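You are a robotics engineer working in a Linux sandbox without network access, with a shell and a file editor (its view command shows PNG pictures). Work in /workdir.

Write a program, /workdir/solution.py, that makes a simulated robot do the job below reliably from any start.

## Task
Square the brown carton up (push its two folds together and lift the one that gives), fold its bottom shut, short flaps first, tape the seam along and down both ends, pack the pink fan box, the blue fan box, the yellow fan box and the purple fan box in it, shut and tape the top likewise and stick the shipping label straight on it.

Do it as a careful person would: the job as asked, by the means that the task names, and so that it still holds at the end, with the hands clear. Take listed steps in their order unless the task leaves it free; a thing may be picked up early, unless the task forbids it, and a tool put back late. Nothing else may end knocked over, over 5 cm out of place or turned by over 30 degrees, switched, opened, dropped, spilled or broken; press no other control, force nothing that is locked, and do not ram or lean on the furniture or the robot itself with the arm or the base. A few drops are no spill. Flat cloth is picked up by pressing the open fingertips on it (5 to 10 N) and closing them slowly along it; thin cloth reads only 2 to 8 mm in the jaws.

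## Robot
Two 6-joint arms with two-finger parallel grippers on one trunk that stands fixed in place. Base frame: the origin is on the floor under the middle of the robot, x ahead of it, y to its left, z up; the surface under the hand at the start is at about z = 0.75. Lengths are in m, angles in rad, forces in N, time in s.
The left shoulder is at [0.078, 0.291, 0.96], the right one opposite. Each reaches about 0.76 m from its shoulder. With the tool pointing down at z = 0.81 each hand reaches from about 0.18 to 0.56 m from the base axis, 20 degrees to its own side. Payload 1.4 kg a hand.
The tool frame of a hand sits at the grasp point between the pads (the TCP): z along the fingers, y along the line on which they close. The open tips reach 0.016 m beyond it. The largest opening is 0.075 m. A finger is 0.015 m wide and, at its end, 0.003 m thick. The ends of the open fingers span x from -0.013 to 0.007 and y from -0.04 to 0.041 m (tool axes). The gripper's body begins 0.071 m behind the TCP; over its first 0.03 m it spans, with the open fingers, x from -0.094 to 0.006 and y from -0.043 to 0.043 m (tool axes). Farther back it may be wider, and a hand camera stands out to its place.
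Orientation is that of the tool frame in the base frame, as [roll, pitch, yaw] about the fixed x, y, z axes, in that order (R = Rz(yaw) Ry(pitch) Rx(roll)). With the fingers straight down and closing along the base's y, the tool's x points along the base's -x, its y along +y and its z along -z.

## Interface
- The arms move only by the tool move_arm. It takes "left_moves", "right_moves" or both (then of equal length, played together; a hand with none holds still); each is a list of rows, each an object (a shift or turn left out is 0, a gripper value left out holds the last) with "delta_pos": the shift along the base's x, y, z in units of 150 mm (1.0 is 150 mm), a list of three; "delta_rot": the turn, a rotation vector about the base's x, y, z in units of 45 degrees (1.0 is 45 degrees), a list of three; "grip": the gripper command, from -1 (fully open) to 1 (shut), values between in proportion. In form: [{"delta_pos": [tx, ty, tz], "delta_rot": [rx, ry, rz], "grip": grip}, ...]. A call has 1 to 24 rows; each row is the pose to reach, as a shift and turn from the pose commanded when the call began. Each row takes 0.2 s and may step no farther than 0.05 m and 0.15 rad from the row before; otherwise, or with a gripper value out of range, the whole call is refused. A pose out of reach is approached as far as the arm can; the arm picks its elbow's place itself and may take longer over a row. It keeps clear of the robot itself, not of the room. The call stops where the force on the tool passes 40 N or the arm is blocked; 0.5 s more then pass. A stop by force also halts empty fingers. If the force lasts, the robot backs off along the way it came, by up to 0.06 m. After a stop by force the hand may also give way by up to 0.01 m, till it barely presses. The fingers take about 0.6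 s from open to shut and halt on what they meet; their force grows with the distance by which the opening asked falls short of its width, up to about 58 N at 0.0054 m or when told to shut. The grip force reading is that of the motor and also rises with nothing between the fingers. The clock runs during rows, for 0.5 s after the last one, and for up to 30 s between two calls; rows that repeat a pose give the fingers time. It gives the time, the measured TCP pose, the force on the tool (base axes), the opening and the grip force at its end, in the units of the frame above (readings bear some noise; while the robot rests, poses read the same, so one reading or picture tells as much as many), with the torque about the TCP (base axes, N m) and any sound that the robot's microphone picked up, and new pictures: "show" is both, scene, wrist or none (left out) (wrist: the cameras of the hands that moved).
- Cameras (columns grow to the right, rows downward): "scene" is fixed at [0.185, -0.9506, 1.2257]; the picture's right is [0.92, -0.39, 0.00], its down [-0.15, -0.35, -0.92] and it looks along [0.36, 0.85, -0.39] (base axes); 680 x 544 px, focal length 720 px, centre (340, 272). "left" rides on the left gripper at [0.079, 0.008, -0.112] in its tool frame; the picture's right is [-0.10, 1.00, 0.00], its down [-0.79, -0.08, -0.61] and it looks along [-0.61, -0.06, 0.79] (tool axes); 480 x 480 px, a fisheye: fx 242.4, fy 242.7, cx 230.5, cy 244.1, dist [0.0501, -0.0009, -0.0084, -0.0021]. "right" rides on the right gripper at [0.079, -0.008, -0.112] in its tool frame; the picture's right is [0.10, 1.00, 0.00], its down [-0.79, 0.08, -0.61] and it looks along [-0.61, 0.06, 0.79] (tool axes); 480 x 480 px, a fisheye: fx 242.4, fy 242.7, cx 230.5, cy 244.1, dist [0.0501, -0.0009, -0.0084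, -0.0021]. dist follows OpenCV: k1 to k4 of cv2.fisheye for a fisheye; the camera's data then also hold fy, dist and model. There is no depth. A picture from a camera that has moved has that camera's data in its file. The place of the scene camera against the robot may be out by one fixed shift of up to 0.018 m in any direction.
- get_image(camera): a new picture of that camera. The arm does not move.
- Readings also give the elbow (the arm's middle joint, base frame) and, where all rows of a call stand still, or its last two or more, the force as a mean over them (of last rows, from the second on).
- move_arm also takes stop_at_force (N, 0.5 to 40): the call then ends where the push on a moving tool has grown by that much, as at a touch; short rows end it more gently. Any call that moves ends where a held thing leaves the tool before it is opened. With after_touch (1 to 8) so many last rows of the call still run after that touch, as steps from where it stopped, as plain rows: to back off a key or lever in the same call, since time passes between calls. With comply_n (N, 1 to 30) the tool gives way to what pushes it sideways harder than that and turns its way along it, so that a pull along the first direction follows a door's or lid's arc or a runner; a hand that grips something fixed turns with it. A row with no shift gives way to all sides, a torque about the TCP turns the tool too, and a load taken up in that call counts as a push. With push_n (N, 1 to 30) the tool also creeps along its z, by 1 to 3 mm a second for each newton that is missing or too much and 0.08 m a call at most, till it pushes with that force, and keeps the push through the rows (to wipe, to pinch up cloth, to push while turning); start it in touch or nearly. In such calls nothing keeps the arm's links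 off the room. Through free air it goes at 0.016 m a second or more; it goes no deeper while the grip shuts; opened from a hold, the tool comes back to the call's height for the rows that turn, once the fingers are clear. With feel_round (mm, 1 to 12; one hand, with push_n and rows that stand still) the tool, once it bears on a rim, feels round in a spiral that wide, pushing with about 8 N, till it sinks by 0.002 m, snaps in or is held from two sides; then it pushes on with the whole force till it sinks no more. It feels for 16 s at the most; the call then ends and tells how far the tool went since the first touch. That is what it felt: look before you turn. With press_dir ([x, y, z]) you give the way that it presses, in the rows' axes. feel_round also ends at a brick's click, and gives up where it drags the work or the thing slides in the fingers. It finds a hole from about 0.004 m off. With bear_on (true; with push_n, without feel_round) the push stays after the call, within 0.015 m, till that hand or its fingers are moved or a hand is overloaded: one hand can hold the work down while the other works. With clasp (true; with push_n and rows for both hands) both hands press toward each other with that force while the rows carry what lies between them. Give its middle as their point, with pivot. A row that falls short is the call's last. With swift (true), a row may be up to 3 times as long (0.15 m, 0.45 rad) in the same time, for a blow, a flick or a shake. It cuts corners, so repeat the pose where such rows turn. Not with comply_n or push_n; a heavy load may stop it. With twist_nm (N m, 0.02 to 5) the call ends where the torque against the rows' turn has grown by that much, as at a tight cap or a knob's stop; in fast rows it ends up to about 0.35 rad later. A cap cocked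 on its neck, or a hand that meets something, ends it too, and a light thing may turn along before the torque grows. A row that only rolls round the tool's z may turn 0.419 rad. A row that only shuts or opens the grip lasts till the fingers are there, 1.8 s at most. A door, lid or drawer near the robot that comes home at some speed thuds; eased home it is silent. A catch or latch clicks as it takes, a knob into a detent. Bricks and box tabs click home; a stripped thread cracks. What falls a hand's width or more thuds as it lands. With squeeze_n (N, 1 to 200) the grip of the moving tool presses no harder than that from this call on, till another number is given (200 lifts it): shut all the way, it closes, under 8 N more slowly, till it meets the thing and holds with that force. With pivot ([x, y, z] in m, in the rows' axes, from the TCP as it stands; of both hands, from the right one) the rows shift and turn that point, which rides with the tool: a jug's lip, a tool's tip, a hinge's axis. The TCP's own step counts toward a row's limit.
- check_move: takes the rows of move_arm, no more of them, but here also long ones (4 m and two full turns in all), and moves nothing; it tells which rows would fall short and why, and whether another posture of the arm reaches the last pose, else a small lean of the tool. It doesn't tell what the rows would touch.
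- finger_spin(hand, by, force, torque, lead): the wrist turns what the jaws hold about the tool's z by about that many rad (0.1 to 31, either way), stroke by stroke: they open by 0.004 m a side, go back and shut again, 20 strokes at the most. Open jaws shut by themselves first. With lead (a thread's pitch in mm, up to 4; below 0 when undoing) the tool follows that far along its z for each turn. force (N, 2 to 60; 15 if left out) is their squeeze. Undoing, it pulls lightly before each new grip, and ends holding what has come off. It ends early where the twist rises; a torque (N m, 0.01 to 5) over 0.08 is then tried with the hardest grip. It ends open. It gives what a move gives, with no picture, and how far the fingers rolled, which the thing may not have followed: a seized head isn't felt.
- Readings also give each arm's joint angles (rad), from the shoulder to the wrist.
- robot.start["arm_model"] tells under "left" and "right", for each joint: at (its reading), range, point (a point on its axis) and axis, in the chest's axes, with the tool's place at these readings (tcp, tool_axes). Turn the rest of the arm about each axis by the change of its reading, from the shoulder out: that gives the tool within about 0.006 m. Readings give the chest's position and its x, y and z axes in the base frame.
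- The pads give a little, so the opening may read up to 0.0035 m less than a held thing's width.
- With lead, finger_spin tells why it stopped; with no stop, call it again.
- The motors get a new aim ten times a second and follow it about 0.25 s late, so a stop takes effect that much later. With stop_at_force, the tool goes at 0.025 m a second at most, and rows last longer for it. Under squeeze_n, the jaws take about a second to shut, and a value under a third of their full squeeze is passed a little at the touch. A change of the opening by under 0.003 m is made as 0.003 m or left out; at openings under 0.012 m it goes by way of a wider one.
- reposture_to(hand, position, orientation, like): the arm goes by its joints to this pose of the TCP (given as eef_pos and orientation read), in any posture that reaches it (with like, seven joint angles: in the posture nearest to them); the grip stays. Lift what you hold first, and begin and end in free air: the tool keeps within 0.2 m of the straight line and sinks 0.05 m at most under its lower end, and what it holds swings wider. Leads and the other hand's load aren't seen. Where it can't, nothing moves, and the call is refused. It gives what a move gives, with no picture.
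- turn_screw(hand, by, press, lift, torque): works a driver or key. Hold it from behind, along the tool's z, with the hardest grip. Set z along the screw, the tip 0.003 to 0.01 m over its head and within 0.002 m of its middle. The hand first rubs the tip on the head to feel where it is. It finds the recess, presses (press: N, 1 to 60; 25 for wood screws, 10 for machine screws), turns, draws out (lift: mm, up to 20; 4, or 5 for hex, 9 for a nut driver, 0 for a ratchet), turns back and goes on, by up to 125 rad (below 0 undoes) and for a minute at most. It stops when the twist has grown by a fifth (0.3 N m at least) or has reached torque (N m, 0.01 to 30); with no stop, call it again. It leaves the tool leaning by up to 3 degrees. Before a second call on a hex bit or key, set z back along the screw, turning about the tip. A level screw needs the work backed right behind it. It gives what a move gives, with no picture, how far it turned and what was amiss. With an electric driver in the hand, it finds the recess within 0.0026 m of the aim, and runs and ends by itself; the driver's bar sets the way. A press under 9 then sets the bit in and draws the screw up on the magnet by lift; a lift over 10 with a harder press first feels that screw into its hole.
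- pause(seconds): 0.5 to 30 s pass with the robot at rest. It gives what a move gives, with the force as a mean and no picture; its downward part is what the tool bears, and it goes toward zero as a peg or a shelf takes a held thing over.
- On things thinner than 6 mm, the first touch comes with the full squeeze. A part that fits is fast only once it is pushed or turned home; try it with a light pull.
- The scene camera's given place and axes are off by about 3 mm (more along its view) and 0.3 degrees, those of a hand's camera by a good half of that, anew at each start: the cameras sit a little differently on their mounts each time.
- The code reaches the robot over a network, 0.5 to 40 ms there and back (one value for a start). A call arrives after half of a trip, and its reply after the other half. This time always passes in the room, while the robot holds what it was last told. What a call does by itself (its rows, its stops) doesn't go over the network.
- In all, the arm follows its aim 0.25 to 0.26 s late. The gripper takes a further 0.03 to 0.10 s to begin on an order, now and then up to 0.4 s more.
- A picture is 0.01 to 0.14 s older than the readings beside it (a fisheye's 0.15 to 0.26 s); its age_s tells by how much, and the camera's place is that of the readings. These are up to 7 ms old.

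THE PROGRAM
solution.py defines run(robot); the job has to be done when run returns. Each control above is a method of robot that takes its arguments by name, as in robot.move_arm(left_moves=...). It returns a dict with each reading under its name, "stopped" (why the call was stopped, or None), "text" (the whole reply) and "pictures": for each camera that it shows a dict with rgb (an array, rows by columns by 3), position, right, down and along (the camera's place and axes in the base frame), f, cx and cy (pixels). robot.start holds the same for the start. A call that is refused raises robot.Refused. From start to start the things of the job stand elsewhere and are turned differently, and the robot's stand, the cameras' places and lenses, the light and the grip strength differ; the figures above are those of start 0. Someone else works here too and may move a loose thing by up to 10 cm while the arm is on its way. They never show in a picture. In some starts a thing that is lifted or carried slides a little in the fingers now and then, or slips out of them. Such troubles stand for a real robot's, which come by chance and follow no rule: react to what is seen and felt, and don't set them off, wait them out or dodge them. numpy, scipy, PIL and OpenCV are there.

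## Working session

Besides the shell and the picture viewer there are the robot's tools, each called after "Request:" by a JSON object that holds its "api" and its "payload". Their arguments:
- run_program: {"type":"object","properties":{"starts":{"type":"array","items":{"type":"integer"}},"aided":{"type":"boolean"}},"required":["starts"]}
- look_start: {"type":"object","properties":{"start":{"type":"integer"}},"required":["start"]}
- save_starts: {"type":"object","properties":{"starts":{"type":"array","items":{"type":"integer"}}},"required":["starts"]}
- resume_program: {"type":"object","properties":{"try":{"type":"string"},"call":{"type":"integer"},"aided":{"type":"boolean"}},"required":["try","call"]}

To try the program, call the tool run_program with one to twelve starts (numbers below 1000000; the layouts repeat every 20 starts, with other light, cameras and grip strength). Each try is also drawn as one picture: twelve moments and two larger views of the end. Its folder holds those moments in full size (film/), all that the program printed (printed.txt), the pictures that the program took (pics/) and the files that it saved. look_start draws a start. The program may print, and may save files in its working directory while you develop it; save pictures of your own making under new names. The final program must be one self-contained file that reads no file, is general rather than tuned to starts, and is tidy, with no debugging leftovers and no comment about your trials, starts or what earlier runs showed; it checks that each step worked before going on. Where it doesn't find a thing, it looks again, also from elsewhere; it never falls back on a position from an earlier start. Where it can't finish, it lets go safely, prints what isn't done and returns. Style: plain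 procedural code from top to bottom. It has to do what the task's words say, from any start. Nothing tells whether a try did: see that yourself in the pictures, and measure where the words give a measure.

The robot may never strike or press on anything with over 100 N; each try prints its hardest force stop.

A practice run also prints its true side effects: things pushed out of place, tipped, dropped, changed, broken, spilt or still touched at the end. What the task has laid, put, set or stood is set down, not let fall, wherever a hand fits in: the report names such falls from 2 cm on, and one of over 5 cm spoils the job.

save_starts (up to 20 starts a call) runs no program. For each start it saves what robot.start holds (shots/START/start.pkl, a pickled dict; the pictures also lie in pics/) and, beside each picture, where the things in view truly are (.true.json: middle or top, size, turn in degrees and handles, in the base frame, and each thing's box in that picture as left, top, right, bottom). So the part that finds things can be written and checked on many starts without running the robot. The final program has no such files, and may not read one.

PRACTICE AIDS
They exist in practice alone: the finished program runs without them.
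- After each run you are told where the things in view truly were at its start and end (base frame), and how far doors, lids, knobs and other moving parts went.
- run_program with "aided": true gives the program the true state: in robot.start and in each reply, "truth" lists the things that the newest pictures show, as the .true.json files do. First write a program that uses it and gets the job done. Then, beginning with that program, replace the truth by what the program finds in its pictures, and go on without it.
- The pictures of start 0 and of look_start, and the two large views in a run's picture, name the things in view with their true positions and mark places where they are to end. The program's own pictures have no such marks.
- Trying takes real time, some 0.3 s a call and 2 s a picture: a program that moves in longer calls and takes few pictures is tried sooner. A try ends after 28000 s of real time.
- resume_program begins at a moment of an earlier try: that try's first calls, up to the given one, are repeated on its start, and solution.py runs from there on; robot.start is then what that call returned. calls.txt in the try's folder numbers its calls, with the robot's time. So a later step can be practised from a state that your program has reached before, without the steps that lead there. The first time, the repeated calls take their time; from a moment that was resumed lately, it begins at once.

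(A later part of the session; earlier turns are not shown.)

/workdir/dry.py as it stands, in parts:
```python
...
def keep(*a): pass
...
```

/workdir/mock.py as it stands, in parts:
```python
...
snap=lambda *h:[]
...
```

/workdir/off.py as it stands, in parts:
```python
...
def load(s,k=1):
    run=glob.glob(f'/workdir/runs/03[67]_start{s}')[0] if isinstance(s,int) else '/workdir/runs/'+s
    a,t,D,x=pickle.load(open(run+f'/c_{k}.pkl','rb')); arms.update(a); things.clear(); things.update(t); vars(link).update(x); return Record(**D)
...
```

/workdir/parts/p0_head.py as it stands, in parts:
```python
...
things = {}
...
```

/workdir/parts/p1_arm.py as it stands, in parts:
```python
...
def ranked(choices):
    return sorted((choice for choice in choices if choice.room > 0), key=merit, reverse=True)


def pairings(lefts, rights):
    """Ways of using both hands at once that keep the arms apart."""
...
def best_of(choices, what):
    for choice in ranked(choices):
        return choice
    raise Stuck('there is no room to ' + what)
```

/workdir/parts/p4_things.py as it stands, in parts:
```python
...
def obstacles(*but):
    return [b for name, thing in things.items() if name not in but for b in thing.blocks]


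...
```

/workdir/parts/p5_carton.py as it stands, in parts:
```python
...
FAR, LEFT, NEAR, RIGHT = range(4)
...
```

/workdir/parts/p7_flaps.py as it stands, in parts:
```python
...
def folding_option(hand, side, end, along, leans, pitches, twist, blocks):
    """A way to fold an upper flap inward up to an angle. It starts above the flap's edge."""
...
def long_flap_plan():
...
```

```bash
cd /workdir && cat parts/p4_things.py parts/p5_carton.py
```

```text
# ---------------------------------------------------------------- the things on the table

REST = {'left': (50, -25, 125, 45, 0, 0), 'right': (-35, -25, 125, 45, 0, 0)}
TOUR = {'left': [(35, 35, 95, 80, -40, -30), (15, 35, 90, 55, -60, -80), (45, 50, 55, 15, -70, 35),
                 (-60, 60, 60, -40, 35, -60), (-45, 45, 55, 70, 35, 90), (-60, -35, 110, 60, 10, 55),
                 (-35, -20, 100, 75, 20, -90), (0, -30, 150, 45, -60, -105), (45, 0, 160, -40, -75, 95)],
        'right': [(60, -20, 110, 75, -25, 105), (35, -20, 110, 75, -20, -90), (60, 5, 125, 30, -50, -105),
                  (55, 30, 95, 75, -45, -40), (60, 50, 50, 35, -65, 95), (-15, 40, 70, 75, 50, -105),
                  (-40, -5, 105, 65, 20, 0), (-40, 10, 130, 55, 60, 75), (-45, 10, 150, -75, 20, -40)]}
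BOXES = ('pink', 'blue', 'yellow', 'purple')
FLAT = vec(.272, .416, .011)
LABEL = vec(.114, .076, 0)
ROLL_AT, HANDLE_AT, HANDLE = vec(-.105, .059, 0), vec(-.235, .034, 0), vec(.13, .022, .034)
GUN_HEIGHT = TABLE + .029
GUN_COLOURS = ('red', 'orange')


def obstacles(*but):
    return [b for name, thing in things.items() if name not in but for b in thing.blocks]


def rest(*hands):
    for hand in hands:
        travel(hand, hand_at(hand, np.radians(REST[hand]))[:2])


def box_at(x, y, angle, z=TABLE + BOX[2] / 2):
    return Record(at=vec(x, y, z), place=vec(x, y, angle), R=Rz(angle), blocks=[block([x, y, z], Rz(angle), BOX)])


def gun_at(at, R):
    """The gun's origin is the middle of its roller; its x runs from the handle to there, its y toward the roll."""
    parts = ((ROLL_AT, [.1, .1, .058]), ([-.03, .01, 0], [.085, .05, .058]), (HANDLE_AT, HANDLE))
    return Record(at=at, R=R, place=vec(*(at + R @ HANDLE_AT)[:2], heading(R[:, 0])),
                  blocks=[block(at + R @ centre, R, size) for centre, size in parts])


def gun_lying(x, y, angle):
    """The gun on its side, with the middle of its handle at x, y."""
    return gun_at(vec(x, y, GUN_HEIGHT) - Rz(angle) @ HANDLE_AT, Rz(angle))


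def gun_bodies(gun):
    tail = block(gun.at + gun.R @ [-.055, -.004, 0], gun.R @ Rz(-10), [.11, .003, .048])
    return [solid(gun.blocks[2]), solid(tail), drum(gun.at + gun.R @ ROLL_AT, gun.R, .053, .05)]


def label_at(x, y, angle):
    """The label on its feeder; its x points away from the end that hangs over."""
    at, R = vec(x, y, TABLE + FEEDER[2]), Rz(angle)
    return Record(at=at, R=R, place=vec(x, y, angle),
                  blocks=[block(at + R @ [.027, 0, -FEEDER[2] / 2], R, FEEDER), block(at, R, LABEL)])


def flat_at(x, y, angle):
    return Record(at=vec(x, y, TABLE), place=vec(x, y, angle), R=Rz(angle),
                  blocks=[block([x, y, TABLE + .0065], Rz(angle), FLAT)])


def leaflet_block(foot, middle, angle=0, width=.44):
    R = Rz(angle) @ Ry(30)
    return block(vec(foot, middle, TABLE) + R @ [.1, 0, .153], R, [.2, width, .306])


def find_box(colour, views, known):
    images = [cv2.morphologyEx(evidence(view, [colour]), cv2.MORPH_CLOSE, np.ones((5, 5))) for view in views]
    start = spot_from_above(views, images, BOX[:2], TABLE + .03, known)
    x, match = fit(lambda x: [solid(box_at(*x).blocks[0])], [start] + known, [.006, .006, 6], views, images)
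    return box_at(*x), match


def find_flat(views, known):
    images = [evidence(view, ['brown']) for view in views]
    start = spot_from_above(views, images, FLAT[:2], TABLE + FLAT_TOP, known)
    x, match = fit(lambda x: [solid(block(flat_at(*x).at + Rz(x[2]) @ (FLAT * [u, v, 0] + .0065 * UP), Rz(x[2]), FLAT / [2, 3, 1]))
                              for u, v in product((-.25, .25), (-1 / 3, 0, 1 / 3))], [start] + known, [.004, .004, 2],
                   views, images)
    return flat_at(*x), match


def find_gun(views, known):
    images = [evidence(view, GUN_COLOURS) for view in views]
    roll = np.r_[spot_from_above(views, images, (.08, .08), GUN_HEIGHT + .02, known)[:2], 0]
    start = max((vec(*(roll + Rz(angle) @ (HANDLE_AT - ROLL_AT))[:2], angle) for angle in range(-180, 180, 8)),
                key=lambda x: covered(views, images, gun_bodies(gun_lying(*x))))
    x, match = fit(lambda x: gun_bodies(gun_lying(*x)), [start] + known, [.006, .006, 4], views, images)
    return gun_lying(*x), match


def whiteness(view):
    """1 where a pixel is much lighter than the table, -1 where it is not."""
    light = np.log(cv2.GaussianBlur(view.rgb.min(-1).astype(np.float32), (0, 0), .7) + 3)
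    light = cv2.morphologyEx(light, cv2.MORPH_CLOSE, np.ones((5, 5))) - arms[view.hand].light
    score = np.clip((light - .25) * 5, -1, 1)
    return np.float32(np.where(hidden(view), np.maximum(score, 0), score))


def find_label(views, known):
    images = [whiteness(view) * (1 - silhouette(view, [solid(things['leaflet'].blocks[0])])) for view in views]
    start = spot_from_above(views, images, LABEL[:2], TABLE + FEEDER[2], known)
    x, match = fit(lambda x: [solid(label_at(*x).blocks[1])], [start] + known, [.004, .004, 4], views, images)
    return label_at(*x), match


def find_leaflet(spots):
    """The leaning board with the instructions, from the many spots on its print."""
    spots = spots[(abs(spots - [.8, .05, .92]) < [.3, .4, .08]).all(1)]
    foot = spots[:, 0] - (spots[:, 2] - TABLE) * np.tan(np.radians(30))
    on = abs(foot - np.median(foot)) < .025
    slope, base = np.polyfit(spots[on, 1], foot[on], 1)
    middle = np.percentile(spots[on, 1], [2, 98]).mean() - .005
    return Record(blocks=[leaflet_block(base + slope * middle - .003, middle, -np.degrees(slope))])


def find_table(views):
    """The table's near and left edges: beyond them lies the green floor. The next work place is at its right end."""
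    xs, ys = np.arange(.16, .56, .005), np.arange(-.5, .5, .005)
    grid = np.stack(np.meshgrid(xs, ys, [TABLE], indexing='ij'), -1)[:, :, 0]
    votes, floor = [], np.float32(TINTS['floor'])
    for view in views:
        tint = cv2.blur(tint_of(view.rgb) - arms[view.hand].grey, (3, 3))
        share = tint @ floor / (floor @ floor)
        lit = np.log(view.rgb.min(-1) + 3.) > arms[view.hand].light - .6
        score = np.where(lit | (np.linalg.norm(tint, axis=-1) > .3), 1, 0) - 2. * (abs(share - 1.1) < .6) * (abs(tint @ [.54, -.84]) < .12)
        votes.append(sampled(view, np.float32(score * ~hidden(view)), grid))
    plan = np.sum(votes, 0) / (np.abs(votes).sum(0) + .5) - .2
    total = plan[::-1].cumsum(0)[::-1].cumsum(1)
    near, left = np.unravel_index(total.argmax(), total.shape)
    return Record(near=xs[near], left=ys[left], blocks=[block([.6, ys[left] - 1.18, TABLE], np.eye(3), [1, .4, .3])])


def survey():
    """Looks all over the table with both hands, calibrates the arms and finds the things."""
    things['unknown'] = Record(blocks=[block([.6, 0, .79], np.eye(3), [.9, 1.3, .1]), leaflet_block(.54, 0, width=1.2),
                                       block([.6, -.9, TABLE], np.eye(3), [1, .6, .3])])
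    rest(*HANDS)
    views = []
    for hand in HANDS:
        for angles in TOUR[hand]:
            travel(hand, hand_at(hand, np.radians(angles))[:2])
            views += snap(hand)
        rest(hand)
    spots = calibrate(views)
    level(spots, views)
    keep('survey', views, spots)  # dev
    take_stock(views, spots)


def take_stock(views, spots):
    learn_grey(views)
    things.clear()
    things.update(leaflet=find_leaflet(spots), table=find_table(views))
    for name in BOXES + ('carton', 'gun', 'label'):
        things[name] = find(name, views, [])[0]


def find(name, views, known):
    """Where a thing lies on the table, and whether the views show it beyond doubt."""
    if name in BOXES:
        thing, match = find_box(name, views, known)
    else:
        thing, match = {'carton': find_flat, 'gun': find_gun, 'label': find_label}[name](views, known)
    thing.match = match  # dev
    return thing, match > (.25 if name in BOXES else .5)


def find_again(name, hand):
    """Finds a thing anew: from where the hand is, or else from elsewhere."""
    views, before = snap(hand), things[name]
    for _ in range(4):
        thing, sure = find(name, views, [before.place])
        keep(name, views); say('again', name, len(views), '%.2f' % thing.match, I((thing.place - before.place) * [1000, 1000, 1]))  # dev
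        if sure and (len(views) > 1 or np.linalg.norm(thing.at - before.at) < .015):
            things[name] = thing
            return thing
        views += look(hand, before.blocks[0][0] + CORNERS * [.1, .1, 0], views, 65)
    raise Stuck('the %s is nowhere to be seen' % name)


# ---------------------------------------------------------------- picking up and setting down

def load_of(grasp, balls, weight, centre, width):
    """A thing as the hand bears it, from the hand's pose in the thing's own axes."""
    p, R = grasp
    return Record(grasp=grasp, balls=np.c_[(balls[:, :3] - p) @ R, balls[:, 3]], weight=weight, centre=(centre - p) @ R,
                  point=-p @ R, width=width)


def holding(load, at, R):
    """The pose of a hand whose load has this pose."""
    return at + R @ load.grasp[0], R @ load.grasp[1]


def load_pose(hand):
    (p, R), grasp = pose(hand), arms[hand].load.grasp
    return p - R @ grasp[1].T @ grasp[0], R @ grasp[1].T


def grasp_option(hand, load, spots, blocks, opening):
    """Gripping a thing, or letting it go, at each of these spots."""
    poses = [holding(load, spot.at + height * UP, spot.R) for spot in spots for height in (.07, 0)]
    return option(hand, poses, blocks, opening, grip=load)


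def holds(hand):
    return abs(jaws(hand) - arms[hand].load.width) < .006


def pick(name, options):
    """Picks a thing up in the best of the ways that a function gives, and tells which that was."""
    for _ in range(6):
        before, choice = things[name], best_of(options(), 'grip the ' + name)
        hand, load = choice.hand, choice.grip
        travel(hand, choice.poses[0], opening=choice.opening)
        settle(hand)
        thing = find_again(name, hand)
        R = Rz(wrapped(thing.place[2] - before.place[2], 180 if name in BOXES else 360)) @ before.R
        above = holding(load, thing.at + .07 * UP, R)
        if stride(above, arms[hand].goal, .02) > 1:
            continue
        move(**{hand: above})
        move(.012, **{hand: holding(load, thing.at, R)})
        settle(hand)
        say('pick', name, I(pose(hand)[0] - arms[hand].goal[0], 1000), I(felt(hand)), I(choice.room, 1000))  # dev
        if np.linalg.norm(pose(hand)[0] - arms[hand].goal[0]) < .007:
            set_jaws(squeeze=200 if name == 'gun' else 25, **{hand: 0})
            arms[hand].load = load
            say('jaws', I(jaws(hand), 1000), I(pose(hand)[0] - arms[hand].goal[0], 1000))  # dev
            if holds(hand) and move(.012, **{hand: above}) and holds(hand):
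                del things[name]
                return choice
            arms[hand].load = None
            set_jaws(**{hand: choice.opening})
        move(.02, **{hand: above})
    raise Stuck('the %s cannot be gripped' % name)


def set_down(hand, name, spot, opening):
    load = arms[hand].load
    above = holding(load, spot.at + .07 * UP, spot.R)
    travel(hand, above, step=.025)
    settle(hand)
    move(.008, **{hand: holding(load, spot.at - .003 * UP, spot.R)})
    say('down', name, I(pose(hand)[0] - arms[hand].goal[0], 1000), I(felt(hand)))  # dev
    arms[hand].load = None
    move(**{hand: pose(hand)})
    set_jaws(**{hand: opening})
    things[name] = spot
    move(.02, **{hand: above})


# ---------------------------------------------------------------- the carton: its shape, and finding it

HALF = vec(.087, .122, .05)
FLAP = .086
HINGE = (.051, .047, .051, .047)
FAR, LEFT, NEAR, RIGHT = range(4)
OUTWARD = [Rz(90 * side)[:, 0].round() for side in range(4)]


def carton_at(at, R, shear=90, upper=(0, 0, 0, 0), lower=(0, 0, 0, 0)):
    """The opened carton: y runs along its length, z through it. Flap angles count inward from straight."""
    shape = np.array([[sin(shear), -cos(shear), 0], [0, 1, 0]]) * HALF[:2, None]
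    posts = np.array([(1, -1), (1, 1), (-1, 1), (-1, -1), (1, -1)]) @ shape
    walls, flaps = [], []
    for side, (a, b) in enumerate(zip(posts, posts[1:])):
        middle, width, facing = at + R @ (a + b) / 2, np.linalg.norm(b - a), R @ Rz(heading(b - a) - 90)
        walls.append(block(middle, facing, [.004, width, 2 * HINGE[side]]))
        for end, angle in ((facing, upper[side]), (facing @ Rx(180), lower[side])):
            flaps.append(block(middle + end @ (HINGE[side] * UP + Ry(-angle)[:, 2] * FLAP / 2), end @ Ry(-angle),
                               [.004, width - .004, FLAP]))
    return Record(at=at, R=R, angle=heading(R[:, 1]) - 90, shear=shear, upper=list(upper), lower=list(lower),
                  plates=walls + flaps, blocks=walls + flaps)


def update_carton(**changes):
    known = {name: getattr(things['carton'], name) for name in ('at', 'R', 'shear', 'upper', 'lower')}
    things['carton'] = carton_at(**{**known, **changes})
    return things['carton']


def on_table(carton, x, y, R, **changes):
    """The carton with these axes, resting on the table at x, y."""
    state = {'shear': carton.shear, 'upper': carton.upper, 'lower': carton.lower, **changes}
    lowest = min(centre[2] - abs(axes[2]) @ half for centre, axes, half in carton_at(NONE, R, **state).plates)
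    return carton_at(vec(x, y, TABLE - lowest), R, **state)


def find_carton(views, flaps=(), shears=False):
    """Fits the carton's place on the table, and if asked its shear and the angles of some upper flaps."""
    known, flaps = things['carton'], list(flaps)
    leaflet = [solid(things['leaflet'].blocks[0])]
    images = [evidence(view, ['brown']) for view in views]
    images = [np.where(silhouette(view, leaflet) & (image < 0), 2 * image, image) for view, image in zip(views, images)]

    def model(x):
        upper = np.array(known.upper, float)
        upper[flaps] = x[4:]
        return on_table(known, x[0], x[1], Rz(x[2]) @ known.R, shear=x[3], upper=upper)

    start = [*known.at[:2], 0, known.shear] + [known.upper[side] for side in flaps]
    x, match = fit(lambda x: [plate(p) for p in model(x).plates], [start], [.012, .012, 6, 10 * shears] + [12] * len(flaps),
                   views, images, vec(.05, .05, 20, 20, *[20] * len(flaps)))
    return model(x), match


def see_carton(hands=HANDS, flaps=(), shears=False, steepness=40):
    """Looks at the carton and notes how it stands."""
    carton = things['carton']
    points = corners_of(block(carton.at, carton.R, [.18, .25, .2]))
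    views = look_around(points, hands, steepness)
    keep('carton', views, (flaps, shears))  # dev
    things['carton'], match = find_carton(views, flaps, shears)
    c = things['carton']; note('seen', I(c.at, 1000), 'y%.0f s%.0f' % (c.angle, c.shear), I(c.upper), '%.2f' % match)  # dev
    return things['carton']


# ---------------------------------------------------------------- squaring up

def squaring_options(flat, hand, blocks):
    """Shut fingertips, leaning outward, at one of the two folds."""
    s = SIDE[hand]
    for x, lean, pitch in product((0, -.015, .015, -.03, .03), (30, 26), (15, 5, 25, 35)):
        R = flat.R @ Rx(-s * lean) @ Ry(-pitch) @ DOWN
        poses = [(flat.at + flat.R @ [x, s * (FLAT[1] / 2 + out), z], R) for out, z in ((.008, .05), (.008, 0), (-.01, 0))]
        if hand == 'right':
            poses += [raising_pose(poses[1][0] + flat.R @ [0, .18, 0], flat.R, R, angle) for angle in (45, 90, 135)]
        yield option(hand, poses, blocks, x=x, bonus=(lean - 30) / 1000 - abs(x) / 8 - abs(pitch - 15) / 3000)


def raising_pose(hinge, C, R, angle):
    """The right fingertips while the wall that they lift stands at this angle; they slip under its edge on the way."""
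    under = np.interp(angle, [25, 55], [0, .02])
    slope = max(angle, 60)
    return hinge + C @ [0, -.172 * cos(angle) + under * cos(slope), .172 * sin(angle) - under * sin(slope)], R


def span():
    return np.linalg.norm(pose('left')[0] - pose('right')[0])


def raise_fold(height):
    """Pushes the two folds together, with the right fingertips at this height, and lifts the fold that gives."""
    flat = things['carton']
    C = flat.R
    pairs = pairings(*[squaring_options(flat, hand, obstacles('carton')) for hand in HANDS])
    plan = best_of([pair for pair in pairs if abs(pair.left.x - pair.right.x) < .02], 'push the folds')
    for choice in (plan.left, plan.right):
        travel(choice.hand, choice.poses[0], opening=.002)
    settle(*HANDS)
    left, right = plan.left.poses[1], plan.right.poses[1]
    move(.01, left=shifted(left, -.003 * UP), right=shifted(right, -.003 * UP))
    ground = {hand: pose(hand)[0][2] - TABLE for hand in HANDS}
    note('touch', I(list(ground.values()), 1000), plan.left.x, plan.right.x, I(plan.room, 1000))  # dev
    left, right = shifted(left, ground['left'] * UP), shifted(right, (ground['right'] + height) * UP)
    for _ in range(4):
        move(.01, left=left, right=right)
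        move(.004, left=shifted(left, C @ [0, -.012, 0]), right=shifted(right, C @ [0, .018, 0]))
        miss = right[0][2] - pose('right')[0][2]
        note('miss', I(miss, 1e4), I(span(), 1000))  # dev
        if abs(miss) < .001:
            break
        arms['right'].trim = arms['right'].trim + miss * UP
    left, right = [(pose(hand)[0], R) for hand, (_, R) in zip(HANDS, (left, right))]
    hinge = right[0] + C @ [0, .172, -.006]

    def push(angle, force):
        along = force * C @ unit([0, .244 + .172 * cos(angle), -.172 * sin(angle)])
        move(.01, left=(*left, along * [-1, -1, .3] - 2 * UP), right=(*raising_pose(hinge, C, right[1], angle), along))
        note(angle, force, I(span(), 1000), I(C.T @ (pose('left')[0] - left[0]), 1000), I(C.T @ (pose('right')[0] - arms['right'].goal[0]), 1000))  # dev
        return np.linalg.norm(felt('right')) > force / 2

    gives = False
    if push(2, 5) and push(3, 10):
        width = span()
        for force in (12, 15, 18, 21):
            if not push(32, force):
                break
            gives = span() < width - .009
            if gives:
                break
    if gives:
        for angle, force in ((45, 6), (60, 2), (75, 1), (92, 0)):
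            push(angle, force)
    else:
        push(32, 0)
    move(left=shifted(left, C @ [0, .02, 0] - .07 * left[1][:, 2]))
    move(left=shifted(arms['left'].goal, C @ [0, .1, .03]))
    if gives:
        move(.015, right=[raising_pose(hinge, C, right[1], angle) for angle in (105, 120, OVERBEND)])
        wait(10)
        note('over')  # dev
        move(.015, right=[raising_pose(hinge, C, right[1], angle) for angle in (120, 105, 90, 75)])
        note('back')  # dev
        things['carton'] = carton_at(hinge + C @ [-plan.right.x, .122, 0], C @ Ry(-90))
    move(right=shifted(arms['right'].goal, C @ [0, -.05, .03]))
    return gives


def square_up():
    raise_fold(.005)
    see_carton(shears=True)


OVERBEND = 133
```

```bash
cd /workdir && cat parts/p6_clasp.py parts/p7_flaps.py parts/p8_tape.py parts/p9_run.py parts/dev.py mk.py
```

```text
# ---------------------------------------------------------------- carrying the carton between both hands

CLASP = 5.


def carried(carton, side, roll, swing, place):
    """Poses of the carton while it is lifted, rolled about one wall's normal, swung about the vertical and set down."""
    way = []
    for share in (0, .25, .5, .75, 1):
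        R = Rz(swing * share) @ carton.R @ turned(OUTWARD[side] * np.radians(roll * share))
        way.append(on_table(carton, *(carton.at[:2] + (place - carton.at[:2]) * share), R))
    height = max(max(step.at[2] for step in way) + .02, way[0].at[2] + .05, way[-1].at[2] + .05)
    return [(way[0].at, way[0].R)] + [(vec(*step.at[:2], height), step.R) for step in way] + [(way[-1].at, way[-1].R)]


def clasp_options(hand, carton, side, offset, way, blocks, spread):
    """Fingertips on a wall: spread ones steer the carton, shut ones are a pivot."""
    own = carton_at(NONE, np.eye(3), 90, carton.upper, carton.lower)
    middle, facing, half = own.plates[side]
    opening = WIDEST if spread else .002
    at, R = [np.array(column) for column in zip(*(way[:1] + way + way[-1:]))]
    tips = at + R @ (middle + offset) + R @ facing[:, 0] * np.r_[.03, [.005] * len(way), .03][:, None]
    if spread:
        frames = R @ facing
        holds = [(spin, tilt, 0) for spin, tilt in product(range(0, 360, 15), (-45, -33, -20, 0, 20, 32, 43))
                 if (abs(offset @ facing) + abs(Rx(spin)[:, 1]) * .04 < half - .008)[1:].all()]
    else:
        frames = np.array([Rz(heading(normal)) for normal in R @ facing[:, 0]])
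        holds = list(product(range(-60, 61, 30), (-55, -40), (-90, -45, 0, 45, 90)))
    axes = frames @ np.array([Rx(spin) @ Ry(tilt - 90) @ Rz(twist) for spin, tilt, twist in holds])[:, None]
    for n in np.flatnonzero(joints_for(hand, tips, axes)[1].min(1) > .08):
        limp = spread and max(carton.upper + carton.lower) < 45
        choice = option(hand, list(zip(tips, axes[n])), blocks, opening, side=side,
                        bonus=-.015 * abs(sin(holds[n][0])) * limp - np.linalg.norm(offset) / 30)
        choice.hold = holds[n], I(offset, 1000)  # dev
        if choice.room > 0:
            near = np.concatenate([(choice.balls[..., :3] - at[:, None]) @ R, choice.balls[..., 3:]], -1)
            if gap_to_blocks(near[:, ~FINGERTIPS], own.plates).min() > .004:
                yield choice


def clasp_plans(carton, side, roll, swing, place):
    way, blocks = carried(carton, side, roll, swing, place), obstacles('carton')
    sides = dict(zip(HANDS, (side, (side + 2) % 4)))
    plans = []
    for hand, along, through in product(HANDS, (0, -.035, .035), (0, -.02, .02)):
        offset = OUTWARD[side - 1] * along + UP * through
        steering = list(clasp_options(hand, carton, sides[hand], offset, way, blocks, True))
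        pivots = list(clasp_options(OTHER[hand], carton, sides[OTHER[hand]], offset, way, blocks, False)) if steering else []
        plans += pairings(*(steering, pivots)[::SIDE[hand]])
    for plan in plans:
        plan.way = way
    return plans


def carry_carton(plan):
    """Clasps the carton by two walls and takes it along a way. Tells whether it stayed between the hands."""
    hands = (plan.left, plan.right)
    width = np.linalg.norm(plan.left.poses[1][0] - plan.right.poses[1][0])

    def go(numbers, force, sink=0., step=.01):
        move(step, **{c.hand: [(*shifted(c.poses[n], -sink * UP), -force * plan.way[n - 1][1] @ OUTWARD[c.side])
                               for n in numbers] for c in hands})
        note(list(numbers), force, I(span() - width, 1000), *[I(pose(h)[0] - arms[h].goal[0], 1000) for h in HANDS])  # dev
        return abs(span() - width) < .018

    say('clasp', I(plan.room, 1000), plan.left.hold, plan.right.hold, plan.left.opening)  # dev
    for choice in hands:
        travel(choice.hand, choice.poses[0], opening=choice.opening)
    settle(*HANDS)
    go([1], .5)
    held = go([1], CLASP) and go([2], CLASP)
    if held:
        held = go(range(3, 7), CLASP, step=.02)
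        go([7], CLASP * held, .002)
        update_carton(at=plan.way[-1][0], R=plan.way[-1][1])
        move(.01, **{c.hand: [pose(c.hand), c.poses[8]] for c in hands})
    else:
        move(.01, **{c.hand: c.poses[0] for c in hands})
    return held


def turn_carton(side, roll, yaws):
    """Rolls the carton about a wall's normal onto the work place, with the first of these yaws that leaves the arms room."""
    carton, plans = things['carton'], []
    for yaw, shift in product(yaws, (0, .04)):
        swing = wrapped(yaw + 90 * side - heading(carton.R @ OUTWARD[side]))
        plans += clasp_plans(carton, side, roll, swing, WORK[:2] + [0, shift])
        if any(plan.room > .015 for plan in plans):
            break
    say('turn', yaw, shift)  # dev
    carry_carton(best_of(plans, 'turn the carton'))
    carton = things['carton']
    if carton.R[2, 2] < -.9:
        update_carton(R=carton.R @ Rx(180), shear=180 - carton.shear, upper=carton.lower, lower=carton.upper)
    see_carton(shears=True)


def stand_up():
    turn_carton(LEFT, 90, (WORK[2], 20, 0))
    to_work()


def to_work():
    for _ in range(3):
        carton = things['carton']
        if np.linalg.norm(carton.at[:2] - WORK[:2]) < .018 and abs(carton.angle - WORK[2]) < 4:
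            return
        turn_carton(*((FAR, 0, (WORK[2], 45)) if carton.angle > 50 else (LEFT, 0, (WORK[2],))))


def flip():
    see_carton()
    turn_carton(FAR, 90, (70, 60, 80, 90))
    turn_carton(FAR, 90, (WORK[2], 45, 60, 75))
    to_work()


WORK = vec(.40, -.16, 34)


# ---------------------------------------------------------------- the flaps

CREASE = (.36, .23, .36, .23)
STRADDLE = .04


def folding_pose(side, angle, along, lean, pitch, twist, depth):
    """Fingertips on the outside of an upper flap that stands at this angle, with the force that its crease takes."""
    carton = things['carton']
    middle, facing, _ = carton.plates[side]
    flap, finger = Ry(-angle), Ry(-max(angle, -lean))
    tip = vec(0, along, HINGE[side]) + flap[:, 2] * FLAP + finger @ [.005, 0, -depth]
    force = CREASE[side] / (FLAP - depth) * np.interp(angle - carton.upper[side], [0, 15, 45], [0, 1.3, 1])
    return middle + facing @ tip, facing @ Ry(lean) @ Rx(pitch) @ Rz(twist) @ DOWN, -force * facing @ flap[:, 0]


def folding_option(hand, side, end, along, leans, pitches, twist, blocks):
    """A way to fold an upper flap inward up to an angle. It starts above the flap's edge."""
    start = things['carton'].upper[side]
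    poses = [folding_pose(side, angle, along, *[np.interp(angle, [20, min(end, 110)], pair) for pair in (leans, pitches)],
                          twist, np.interp(angle, [30, 110], [.022, .04 if side in (LEFT, RIGHT) else .022])) for angle in np.r_[start - 14, np.linspace(start, end, 7)]]
    poses.insert(0, shifted(poses[0], -.04 * poses[0][1][:, 2]))
    return option(hand, poses, blocks, along=along, pitch=pitches[1], bonus=-abs(along) / 20,
                  hold=(along, leans, pitches, twist),  # dev
                  )


def short_flap_options(hand, end):
    side, carton = LEFT if hand == 'left' else RIGHT, things['carton']
    blocks = obstacles('carton') + [shifted(carton.plates[4 + 2 * n], -.012 * UP) for n in (FAR, NEAR)]
    s = SIDE[hand]
    for along, lean, first, last, twist in product((.04, .02), (20, 10), (8, -8, -25, 25), (8, 16, 0, -10), (-90, -115)):
        yield folding_option(hand, side, end, s * along, (lean, 5), (s * first, s * last), s * twist, blocks)


def fold(*choices):
    for choice in choices:
        say('fold', choice.hand, choice.hold, I(choice.room, 1000))  # dev
        travel(choice.hand, choice.poses[0], opening=.002)
    move(.015, **{choice.hand: choice.poses[1] for choice in choices})
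    settle(*[choice.hand for choice in choices])
    for n in range(2, 9):
        move(.012, **{choice.hand: choice.poses[n] for choice in choices})
        lag(n)  # dev
        if max(behind(choice.hand) for choice in choices) > .03:
            raise Stuck('a flap does not give')
    insist([choice.hand for choice in choices], 11)
    lag('end')  # dev


def set_flaps(angles):
    update_carton(upper=[angles.get(side, angle) for side, angle in enumerate(things['carton'].upper)])


def fold_short_flaps(end):
    """Folds both short flaps in at once, so that the carton stays put, and so far that they spring back to level."""
    plan = best_of(pairings(*[short_flap_options(hand, end) for hand in HANDS]), 'fold the short flaps')
    fold(plan.left, plan.right)
    wait(10)
    lag('dwelt')  # dev
    move(.015, **{c.hand: [c.poses[n][:2] for n in (-2, -4, 0)] for c in (plan.left, plan.right)})
    set_flaps({LEFT: 90, RIGHT: 90})
    lag('out')  # dev


def long_flap_plan():
    blocks = obstacles('carton')
    far = [folding_option('left', FAR, 90, along, (lean, 12), (pitch, -40), -90, blocks)
           for along, lean, pitch in product((.02, .035, .05), (25, 15, 8), (-30, -45, -55))]
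    near = [folding_option('right', NEAR, 90, along, (lean, lean), (pitch, pitch), twist, blocks)
            for along, lean, pitch, twist in product((.01, .025, .04), (35, 25), (0, -15, -30), (180, 150))]
    return best_of(pairings(far, near), 'fold the long flaps')


def straddle(plan):
    """The left hand, which holds the far flap, spreads its fingers over the seam and frees the right hand."""
    carton = things['carton']
    R = carton.R @ Rx(plan.left.pitch) @ Rz(-90) @ DOWN
    finger = carton.at + carton.R @ [STRADDLE / 2, plan.left.along, HINGE[FAR] + .005]
    tipped = turned(carton.R[:, 1] * .25) @ R
    move(.012, grip={'left': STRADDLE}, hold=2, left=(finger - tipped[:, 1] * STRADDLE / 2, tipped, -7 * UP))
    lag('spread')  # dev
    move(.012, left=(finger - R[:, 1] * STRADDLE / 2, R, -15 * UP))
    lag('straddle')  # dev
    move(.015, right=[plan.right.poses[-1][:2], shifted(plan.right.poses[-1][:2], carton.R @ [-.03, -.03, .05])])
    set_flaps({FAR: 90, NEAR: 90})
    lag('alone')  # dev


def fold_long_flaps():
    plan = long_flap_plan()
    fold(plan.left, plan.right)
    straddle(plan)


def short_bottom():
    fold_short_flaps(148)
    see_carton(flaps=(FAR, NEAR), shears=True)


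# ---------------------------------------------------------------- the tape gun

ROLLER = .0125
GUN_BALLS = np.array([(x, y, z, .013) for x, y in ((0, 0), (-.012, .015), (-.04, 0), (-.07, 0)) for z in (-.016, .016)]
                     + [(*(ROLL_AT + .027 * Rz(angle)[:, 0]), .03) for angle in range(0, 360, 60)]
                     + [(x, .034, 0, .017) for x in (-.22, -.255, -.29)])


def gun_load(lean, turn):
    R = Ry(-lean) @ Rz(turn) @ DOWN
    return load_of((vec(-.187, .034, -.004) + R @ TIP, R), GUN_BALLS, 4.3, vec(-.12, .05, 0), .022)


def gun_over(carton, y, z, slope, x=0.):
    """The gun with its roller y along the seam and z over the shut flaps, and its handle rising at a slope."""
    return carton.at + carton.R @ [x, y, HINGE[FAR] + .002 + z], carton.R @ Rz(-90) @ Ry(slope) @ Rx(90)


END = HALF[1] + .002 + ROLLER
TAPE_WAY = ((-END - .02, -.045, 87), (-END, .025, 82), (-.05, ROLLER, 70), (0, ROLLER, 55), (.05, ROLLER, 46),
            (.1, ROLLER, 38), (END, ROLLER, 36), (END, -.045, 36), (END, -.045, 58), (END + .015, -.045, 36))


def gun_grasps(turn, spots):
    blocks = obstacles('gun')
    return [grasp_option('right', gun_load(lean, turn), spots, blocks, .05) for lean in ((20, 14) if turn else (15, 5, 25))]


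def room_for(thing, blocks):
    """The gap between a thing on the table and these blocks or the table's edges."""
    points = np.vstack([solid(b) for b in thing.blocks])
    table = things['table']
    return min(gap_to_blocks(np.pad(points, [(0, 0), (0, 1)]), blocks), thing.blocks[0][0][0] - table.near - .04,
               table.left - .025 - thing.blocks[0][0][1])


def ready_gun():
    """Turns the gun on the table till the hand can take it the other way round, as taping needs."""
    gun, blocks, spots = things['gun'], obstacles('gun'), []
    for x, y, angle in product(np.arange(-.1, .16, .025), np.arange(-.15, .08, .025), range(30, 91, 10)):
        spot = gun_lying(gun.place[0] + x, gun.place[1] + y, angle)
        spot.room, spot.bonus = room_for(spot, blocks), -spot.at[1] / 20
        for turn, places in ((180, [spot]), (0, [gun, spot])):
            if spot.room > 0:
                spot.room = min(spot.room, max(choice.room for choice in gun_grasps(turn, places)))
        spots.append(spot)
    spot = best_of(spots, 'turn the gun')
    say('spot', I(spot.place * [1000, 1000, 1]), I(spot.room, 1000))  # dev
    pick('gun', lambda: gun_grasps(0, [things['gun'], spot]))
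    set_down('right', 'gun', spot, .05)


def take_gun():
    link.parked = things['gun']
    pick('gun', lambda: gun_grasps(180, [things['gun']]))
    keep('inhand', snap('right'))
    travel('right', holding(arms['right'].load, *gun_over(things['carton'], *TAPE_WAY[0])), step=.025)
    settle('right')
    keep('inhand', snap('right'))


def roll(*steps, step=.008):
    """Moves the gun through (y, z, slope, push along the seam, push down)."""
    carton = things['carton']
    moved = move(step, right=[(*holding(arms['right'].load, *gun_over(carton, y, z, slope)), carton.R @ [0, along, -down])
                              for y, z, slope, along, down in steps])
    at = carton.R.T @ (load_pose('right')[0] - gun_over(carton, 0, 0, 0)[0])
    lag(I(np.array(steps[-1]) * [1000, 1000, 1, 1, 1]), 'at', I(at, 1000), true_gun())  # dev
    if not moved or behind('right') > .035:
        raise Stuck('the gun is off its way')
    return at


def holding_options():
    """The left fingertips on the far flap, where they steady the carton and let the gun pass."""
    carton, load = things['carton'], arms['right'].load
    gun = option('right', [holding(load, *gun_over(carton, *place)) for place in TAPE_WAY[2:]], [], load.width, load)
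    passing = np.array([commanded_shape('right', *at) for at in gun.poses])
    for along, turn, lean, twist in product(np.arange(-.055, .1, .035), (-115, -130, -145), (52, 64), (0, 30, 60)):
        at = carton.at + carton.R @ [.066, along, HINGE[FAR] + .008], carton.R @ Rz(turn) @ Ry(-lean) @ Rz(twist) @ DOWN
        choice = option('left', [shifted(at, .025 * UP), at, (*at, -8 * UP)], obstacles('carton'))
        if choice.room > 0:
            choice.room = min(choice.room, gap_between(choice.balls[1], gun.balls).min(),
                              gap_between(commanded_shape('left', *choice.poses[2]), passing).min() - APART)
        choice.hold = I(along, 1000), turn, lean, twist  # dev
        yield choice


def tape_seam():
    roll((-END, -.045, 87, 0, 0))
    roll((-END, -.045, 87, 5, 0))
    roll((-END, -.01, 87, 4, 0))
    roll((-END - .002, -.008, 87, 0, 0), (-END - .002, .025, 82, 0, 0), (-END + .025, .025, 70, 0, 0))
    roll((-END + .025, ROLLER, 70, 0, 0), (-END + .025, ROLLER, 70, 0, 7))
    roll((-.05, ROLLER, 70, 1, 7))
    hold = best_of(holding_options(), 'steady the carton')
    say('hold', hold.hold, I(hold.room, 1000))  # dev
    move(.015, left=[arms['left'].goal[:2], shifted(arms['left'].goal[:2], .025 * UP)])
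    lag('off')  # dev
    move(.015, grip={'left': .002}, left=hold.poses[0])
    move(.01, left=hold.poses[1:])
    roll((0, ROLLER, 55, 1, 7))
    roll((END - .025, ROLLER, 38, 1, 7))
    roll((END - .02, ROLLER, 38, 0, 0), (END + .004, ROLLER, 38, 0, 0), (END + .004, -.012, 36, 0, 0))
    roll((END, -.012, 36, -5, 0))
    roll((END, -.045, 36, -5, 1))
    for slope in (45, 55, 62):
        roll((END + max(0, .024 * sin(slope) - .011 * cos(slope) - ROLLER), -.045, slope, -5, 0))
    roll((END + .004, -.045, 55, 0, 0), (END + .015, -.045, 36, 0, 0))
    keep('taped', snap('right', 'left'))


def lay_gun_down():
    move(.015, left=[arms['left'].goal[:2], shifted(arms['left'].goal[:2], .03 * UP)])
    move(.015, right=holding(arms['right'].load, *gun_over(things['carton'], END + .015, .03, 45, -.06)))
    lag('free')  # dev
    set_down('right', 'gun', link.parked, .05)
STEPS = [survey, square_up, stand_up, ready_gun, short_bottom, fold_long_flaps, take_gun, tape_seam, lay_gun_down, flip]
import pickle, os, traceback, time, copy
np.set_printoptions(precision=3, suppress=True, linewidth=200)
DEV = Record(calls=0, log=[], T={}, gauge=np.zeros(3), step='', kept=0)
def I(v, k=1): return ','.join('%.0f' % (x * k) for x in np.ravel(v))
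def say(*a):
    with open('dev.txt', 'a') as f: print('#%d' % DEV.calls, *a, file=f)
def variant(): return int(os.getcwd().split('start')[-1].split('_')[0]) // 20
class Spy:
    def __init__(s, r): s.r = r; s.start = r.start; s.Refused = r.Refused
    def __getattr__(s, n):
        def f(**k):
            r = getattr(s.r, n)(**k); DEV.calls += 1
            for t in r.get('truth', []) or []: DEV.T[t['name'].replace('brown carton ', '')] = dict(t, call=DEV.calls)
            DEV.log.append({a: b for a, b in r.items() if a != 'pictures'} | {'call': DEV.calls, 'step': DEV.step})
            if r.get('stopped'): say('STOP', r['stopped'][:150])
            if r.get('heard'): say('heard', r['heard'])
            for l in r.get('text', '').split('\n'):
                if 'out of reach' in l or 'leant' in l: say('!!', l[:12], l[-90:])
            return r
        return f
def keep(tag, views, extra=None):
    V = [Record(**{k: cv2.imencode('.png', x)[1] if k == 'rgb' else x for k, x in vars(v).items() if k not in ('colour', 'share', 'trust', 'hidden')}) for v in views]
    pickle.dump(dict(views=V, arms=arms, things=things, T=DEV.T, gauge=DEV.gauge, extra=extra, call=DEV.calls), open('k%04d_%s.pkl' % (DEV.calls, tag), 'wb'))
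def true_carton(T=None):
    T = T or DEV.T
    if not all(n in T for n in ('left wall', 'right wall', 'back wall')): return None
    l, r = np.array(T['left wall']['centre']), np.array(T['right wall']['centre']); y = unit(l - r)
    ax = -np.array(T['left wall']['axis']); x = unit(ax - y * (ax @ y))
    return (l + r) / 2 + DEV.gauge, np.column_stack([x, y, np.cross(x, y)])
def note(*tag):
    c = true_carton(); T = DEV.T
    say(*tag, *(('C', I(c[0], 1000), 'y%.0f/%.0f up%.0f' % (heading(c[1][:, 1]) - 90, np.degrees(np.arcsin(c[1][2, 1])), np.degrees(np.arccos(np.clip(c[1][2, 0], -1, 1)))), '' if T['left wall']['call'] == T['right wall']['call'] == DEV.calls else 'old') if c else ()),
        ' '.join('%s%.0f' % (''.join(w[0] for w in n.split()[:2]), t['now']) for n, t in sorted(T.items()) if 'now' in t and abs(t['now']) > 3.5 and ('flap' in n or n == 'left wall')),
        'F', I(link.reply['left_force']), I(link.reply['right_force']))
def run(robot):
    connect(Spy(robot)); names = [getattr(s, '__name__', None) or s[0].replace(' ', '_') for s in STEPS]
    if RESUME:
        a, t, d, extra = pickle.load(open(f'/workdir/runs/{RESUME}/c_{FIRST}.pkl', 'rb')); arms.update(a); things.update(t); vars(DEV).update(d); DEV.log = []; vars(link).update(extra)
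    try:
        for k in range(FIRST, min(LAST + 1, len(STEPS)) + 1):
            pickle.dump((arms, things, {**vars(DEV), 'log': []}, {a: b for a, b in vars(link).items() if a not in ('robot', 'reply')}), open(f'c_{k}.pkl', 'wb'))
            if k > min(LAST, len(STEPS) - 1): break
            DEV.step = names[k]; say('==', k, names[k], 't=%.0f' % link.reply['t'])
            STEPS[k]() if callable(STEPS[k]) else STEPS[k][1](*STEPS[k][2:])
        say('END t=%.0f' % link.reply['t'])
    except Exception as e:
        say('FAIL', type(e).__name__, e, ' '.join('%s:%d' % (f.name, f.lineno) for f in traceback.extract_tb(e.__traceback__)[1:]))
    pickle.dump(DEV.log, open('log.pkl', 'wb'))
def lag(*tag): note(*tag, *['d' + I(things['carton'].R.T @ (pose(h)[0] - arms[h].goal[0]), 1000) for h in HANDS])
def true_gun():
    t = DEV.T.get('red tape gun')
    if not t or t['call'] != DEV.calls or not arms['right'].load: return ''
    at, R = load_pose('right')
    return 'h' + I(R.T @ (np.array(t['handles'][0]) + DEV.gauge - at) - HANDLE_AT, 1000)
#!/usr/bin/env python3
"""mk.py final | mk.py LAST [RUN FIRST] [extra.py]: builds solution.py; prints the resume call"""
import sys,glob,pickle
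a=sys.argv[1:]; extra=[x for x in a if x.endswith('.py')]; a=[x for x in a if not x.endswith('.py')]
s=''.join(open(f).read() for f in sorted(glob.glob('/workdir/parts/p*.py')))
if a[0]=='final': s=''.join(l for l in s.splitlines(True) if not l.rstrip().endswith('# dev'))
else:
    run=glob.glob(f'/workdir/runs/{a[1]}*' if '_' not in a[1] else f'/workdir/runs/{a[1]}')[0].split('/')[-1] if len(a)>1 else None
    s+=open('/workdir/parts/dev.py').read()+''.join(open(f).read() for f in extra)+f"RESUME={run!r}; FIRST={a[2] if run else 0}; LAST={a[0]}\n"
    if run: print('resume',run,'call',pickle.load(open(f'/workdir/runs/{run}/c_{a[2]}.pkl','rb'))[2]['calls'])
compile(s,'solution.py','exec'); open('/workdir/solution.py','w').write(s)
```

```bash
cd /workdir && cat off.py | head -40; cat mock.py | head -30; cat > t13.py <<'E'
from off import *
import off
S=load('046_start7',5)
g=vars(S) if not isinstance(S,dict) else S
E
python3 t13.py
```

```text
"""offline helpers: from off import *"""
import glob,pickle,sys,time
for _f in sorted(glob.glob('/workdir/parts/p*.py')): exec(compile(open(_f).read(),_f,'exec'))
np.set_printoptions(precision=3,suppress=True,linewidth=200)
def I(v,k=1): return ','.join('%.0f'%(x*k) for x in np.ravel(v))
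def old_views(run):
    L=pickle.load(open(f'/workdir/runs/{run}/log.pkl','rb')); connect(Record(start=L[0])); V=[]; T={}
    for r in L:
        for t in r.get('truth',[]): T[t['name']]=t
        for h in HANDS:
            if h in r.get('pictures',{}): link.reply=r; V.append(newest_view(h))
    return V,T
def outline(im,view,b,col=(255,0,255),k=1):
    c,R,h=b
    for ax in range(3):
        for s,t in product((-1,1),(-1,1)):
            P=np.roll(np.c_[np.linspace(-1,1,12),np.full(12,s),np.full(12,t)],ax,1)*h@R.T+c
            cv2.polylines(im,[((pixels_of(view,P)+.5)*k*16-8).astype(np.int32)],False,col,1,cv2.LINE_AA,4)
def sheet(ims,cols,name='a',scale=1):
    h=max(i.shape[0] for i in ims); w=max(i.shape[1] for i in ims); W=np.zeros((h*((len(ims)+cols-1)//cols),w*cols,3),np.uint8)
    for k,i in enumerate(ims): W[k//cols*h:k//cols*h+i.shape[0],k%cols*w:k%cols*w+i.shape[1]]=i if i.ndim==3 else i[...,None]
    cv2.imwrite(f'/workdir/pics/{name}.png',cv2.resize(W,None,fx=scale,fy=scale,interpolation=cv2.INTER_AREA)[...,::-1])
def kept(path):
    K=pickle.load(open(path,'rb')); arms.clear(); arms.update(K['arms']); things.clear(); things.update(K['things'])
    for v in K['views']: v.rgb=cv2.imdecode(v.rgb,1)
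    return Record(**K)
def keep(*a): pass
def say(*a): print(*a)
note=say
def surveyed(s): return kept(glob.glob(f'/workdir/runs/03[67]_start{s}/k*survey.pkl')[0])
def top_view(views,z,x0=.1,x1=.95,y0=-.85,y1=.55,cell=.004):
    g=np.stack(np.meshgrid(np.arange(x1,x0,-cell),np.arange(y1,y0,-cell),[z],indexing='ij'),-1)[:,:,0]
    A=np.array([np.where(sampled(v,np.float32(~hidden(v)),g)[...,None]>.9,sampled(v,v.rgb,g),np.nan) for v in views])
    import warnings; warnings.simplefilter('ignore')
    return np.nan_to_num(np.nanmedian(A,0)).astype(np.uint8)
def load(s,k=1):
    run=glob.glob(f'/workdir/runs/03[67]_start{s}')[0] if isinstance(s,int) else '/workdir/runs/'+s
    a,t,D,x=pickle.load(open(run+f'/c_{k}.pkl','rb')); arms.update(a); things.clear(); things.update(t); vars(link).update(x); return Record(**D)
def plan_picture(k=330,extra=(),title=''):
    W=np.full((int(.85*k),int(1.25*k),3),255,np.uint8)
see_carton=lambda **k:0
def raise_fold(h): things['carton']=on_table(carton_at(NONE,np.eye(3)),.39,-.07,Rz(10)@Ry(-90))
carry0=carry_carton
def carry_carton(p):
    global span; span=lambda:np.linalg.norm(p.left.poses[1][0]-p.right.poses[1][0]); return carry0(p)
find_again=lambda n,h:things[n]
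holds=lambda h:True
snap=lambda *h:[]
behind=lambda h:0
```

```bash
cd /workdir && cat dry.py; cat > t13.py <<'E'
from off import *
D=load('046_start7',5)
c=things['carton']; print(c.at,c.angle,c.shear,c.upper)
blocks=obstacles('carton')
for la in (-.01,0,.01,.02,.035,.05):
  row=[]
  for ra in (-.035,-.02,-.01,0,.01,.025):
    far = [folding_option('left', FAR, 90, la, (lean, 12), (pitch, -40), -90, blocks) for lean, pitch in product((25, 15, 8), (-30, -45, -55))]
    near = [folding_option('right', NEAR, 90, ra, (lean, lean), (pitch, pitch), twist, blocks) for lean, pitch, twist in product((45,35, 25), (0, -15, -30), (180, 150))]
    P=ranked(pairings(far,near))
    row.append('%3.0f'%(P[0].room*1000) if P else '  -')
  print(la,*row, P[0].left.hold if P else '',P[0].right.hold if P else '')
E
python3 t13.py
```

```text
"""dry.py: runs solution.py on a mock robot that follows its commands exactly"""
import sys,pickle,os
os.makedirs('/tmp/dry_start0',exist_ok=True); os.chdir('/tmp/dry_start0'); open('dev.txt','w')
exec(compile(open('/workdir/solution.py').read(),'solution.py','exec'))
r0=pickle.load(open('/workdir/shots/0/start.pkl','rb'))
if RESUME:
    n=pickle.load(open(f'/workdir/runs/{RESUME}/c_{FIRST}.pkl','rb'))[2]['calls']
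    r0.update([r for r in pickle.load(open(f'/workdir/runs/{RESUME}/log.pkl','rb')) if 'left_eef_pos' in r and r['call']<=n+1][-1])
class M:
    start=r0; Refused=KeyError
    def move_arm(s,**a):
        r=dict(link.reply); r['stopped']=None; r['text']=''
        for h in HANDS:
            if h+'_moves' in a:
                p,R=last=arms[h].sent
                for row in a[h+'_moves']:
                    now=p+np.array(row['delta_pos'])*.15,turned(np.array(row['delta_rot'])*np.pi/4)@R
                    assert np.linalg.norm(now[0]-last[0])<=.05 and np.linalg.norm(turn_of(now[1]@last[1].T))<=.15,'row too long'
                    last=now
                r[h+'_eef_pos']=list(now[0]); r[h+'_orientation']=list(Rotation.from_matrix(now[1]).as_euler('xyz')); n=len(a[h+'_moves'])
                if 'grip' in row: r[h+'_gripper_width']=(1-row['grip'])*.0375
        r['t']+=n*.2+.5
        return r
    def pause(s,**a): return link.reply
def keep(*a): pass
if len(sys.argv)>1: exec(sys.argv[1])
run(M()); print(open('dev.txt').read())
[ 0.401 -0.161  0.887] 30.48479088838836 91.08100406885764 [np.float64(-1.3726925491828805), np.float64(90.0), np.float64(0.662659836760205), np.float64(90.0)]
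-0.01   2   3   7   5  10  21 (-0.01, (25, 12), (-55, -40), -90) (0.025, (45, 45), (-15, -15), 150)
0   3   7  15  10  17  28 (0, (25, 12), (-55, -40), -90) (0.025, (45, 45), (-15, -15), 150)
0.01   4  15  23  17  24  37 (0.01, (25, 12), (-55, -40), -90) (0.025, (45, 45), (-15, -15), 150)
0.02  11  23  24  24  32  45 (0.02, (25, 12), (-55, -40), -90) (0.025, (45, 45), (-15, -15), 150)
0.035  23  28  28  37  45  38 (0.035, (25, 12), (-55, -40), -90) (0.025, (45, 45), (0, 0), 150)
0.05  34  32  36  30  36  36 (0.05, (25, 12), (-45, -40), -90) (0.025, (45, 45), (0, 0), 150)
```

```bash
cd /workdir && python3 - <<'E'
p='parts/p7_flaps.py'; s=open(p).read()
a=s.index('def long_flap_plan'); b=s.index('def straddle')
s=s[:a]+'''def long_flap_plan():
    """The two hands push straight against each other, or else they would spin the carton."""
    blocks, plans = obstacles('carton'), []
    for along in (.02, .035):
        far = [folding_option('left', FAR, 90, along, (lean, 12), (pitch, -40), -90, blocks)
               for lean, pitch in product((25, 15), (-30, -45, -55))]
        near = [folding_option('right', NEAR, 90, .005 - along, (lean, lean), (pitch, pitch), twist, blocks)
                for lean, pitch, twist in product((42, 35, 25), (0, -15, -30), (180, 150))]
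        plans += pairings(far, near)
    return best_of(plans, 'fold the long flaps')


'''+s[b:]
open(p,'w').write(s)
p='parts/p8_tape.py'; s=open(p).read()
s=s.replace("keep('inhand', snap('right'))\n","keep('inhand', snap('right'))  # dev\n").replace("keep('taped', snap('right', 'left'))\n","keep('taped', snap('right', 'left'))  # dev\n")
open(p,'w').write(s)
E
./mk.py 9 046_start7 5 && python3 dry.py "$(cat mock.py)" | grep "FAIL\|END\|fold"
```

```text
resume 046_start7 call 130
#130 == 5 fold_long_flaps t=277
#130 fold left (0.035, (25, 12), (-55, -40), -90) 80
#131 fold right (-0.030000000000000002, (42, 42), (-30, -30), 150) 29
#212 END t=464
```

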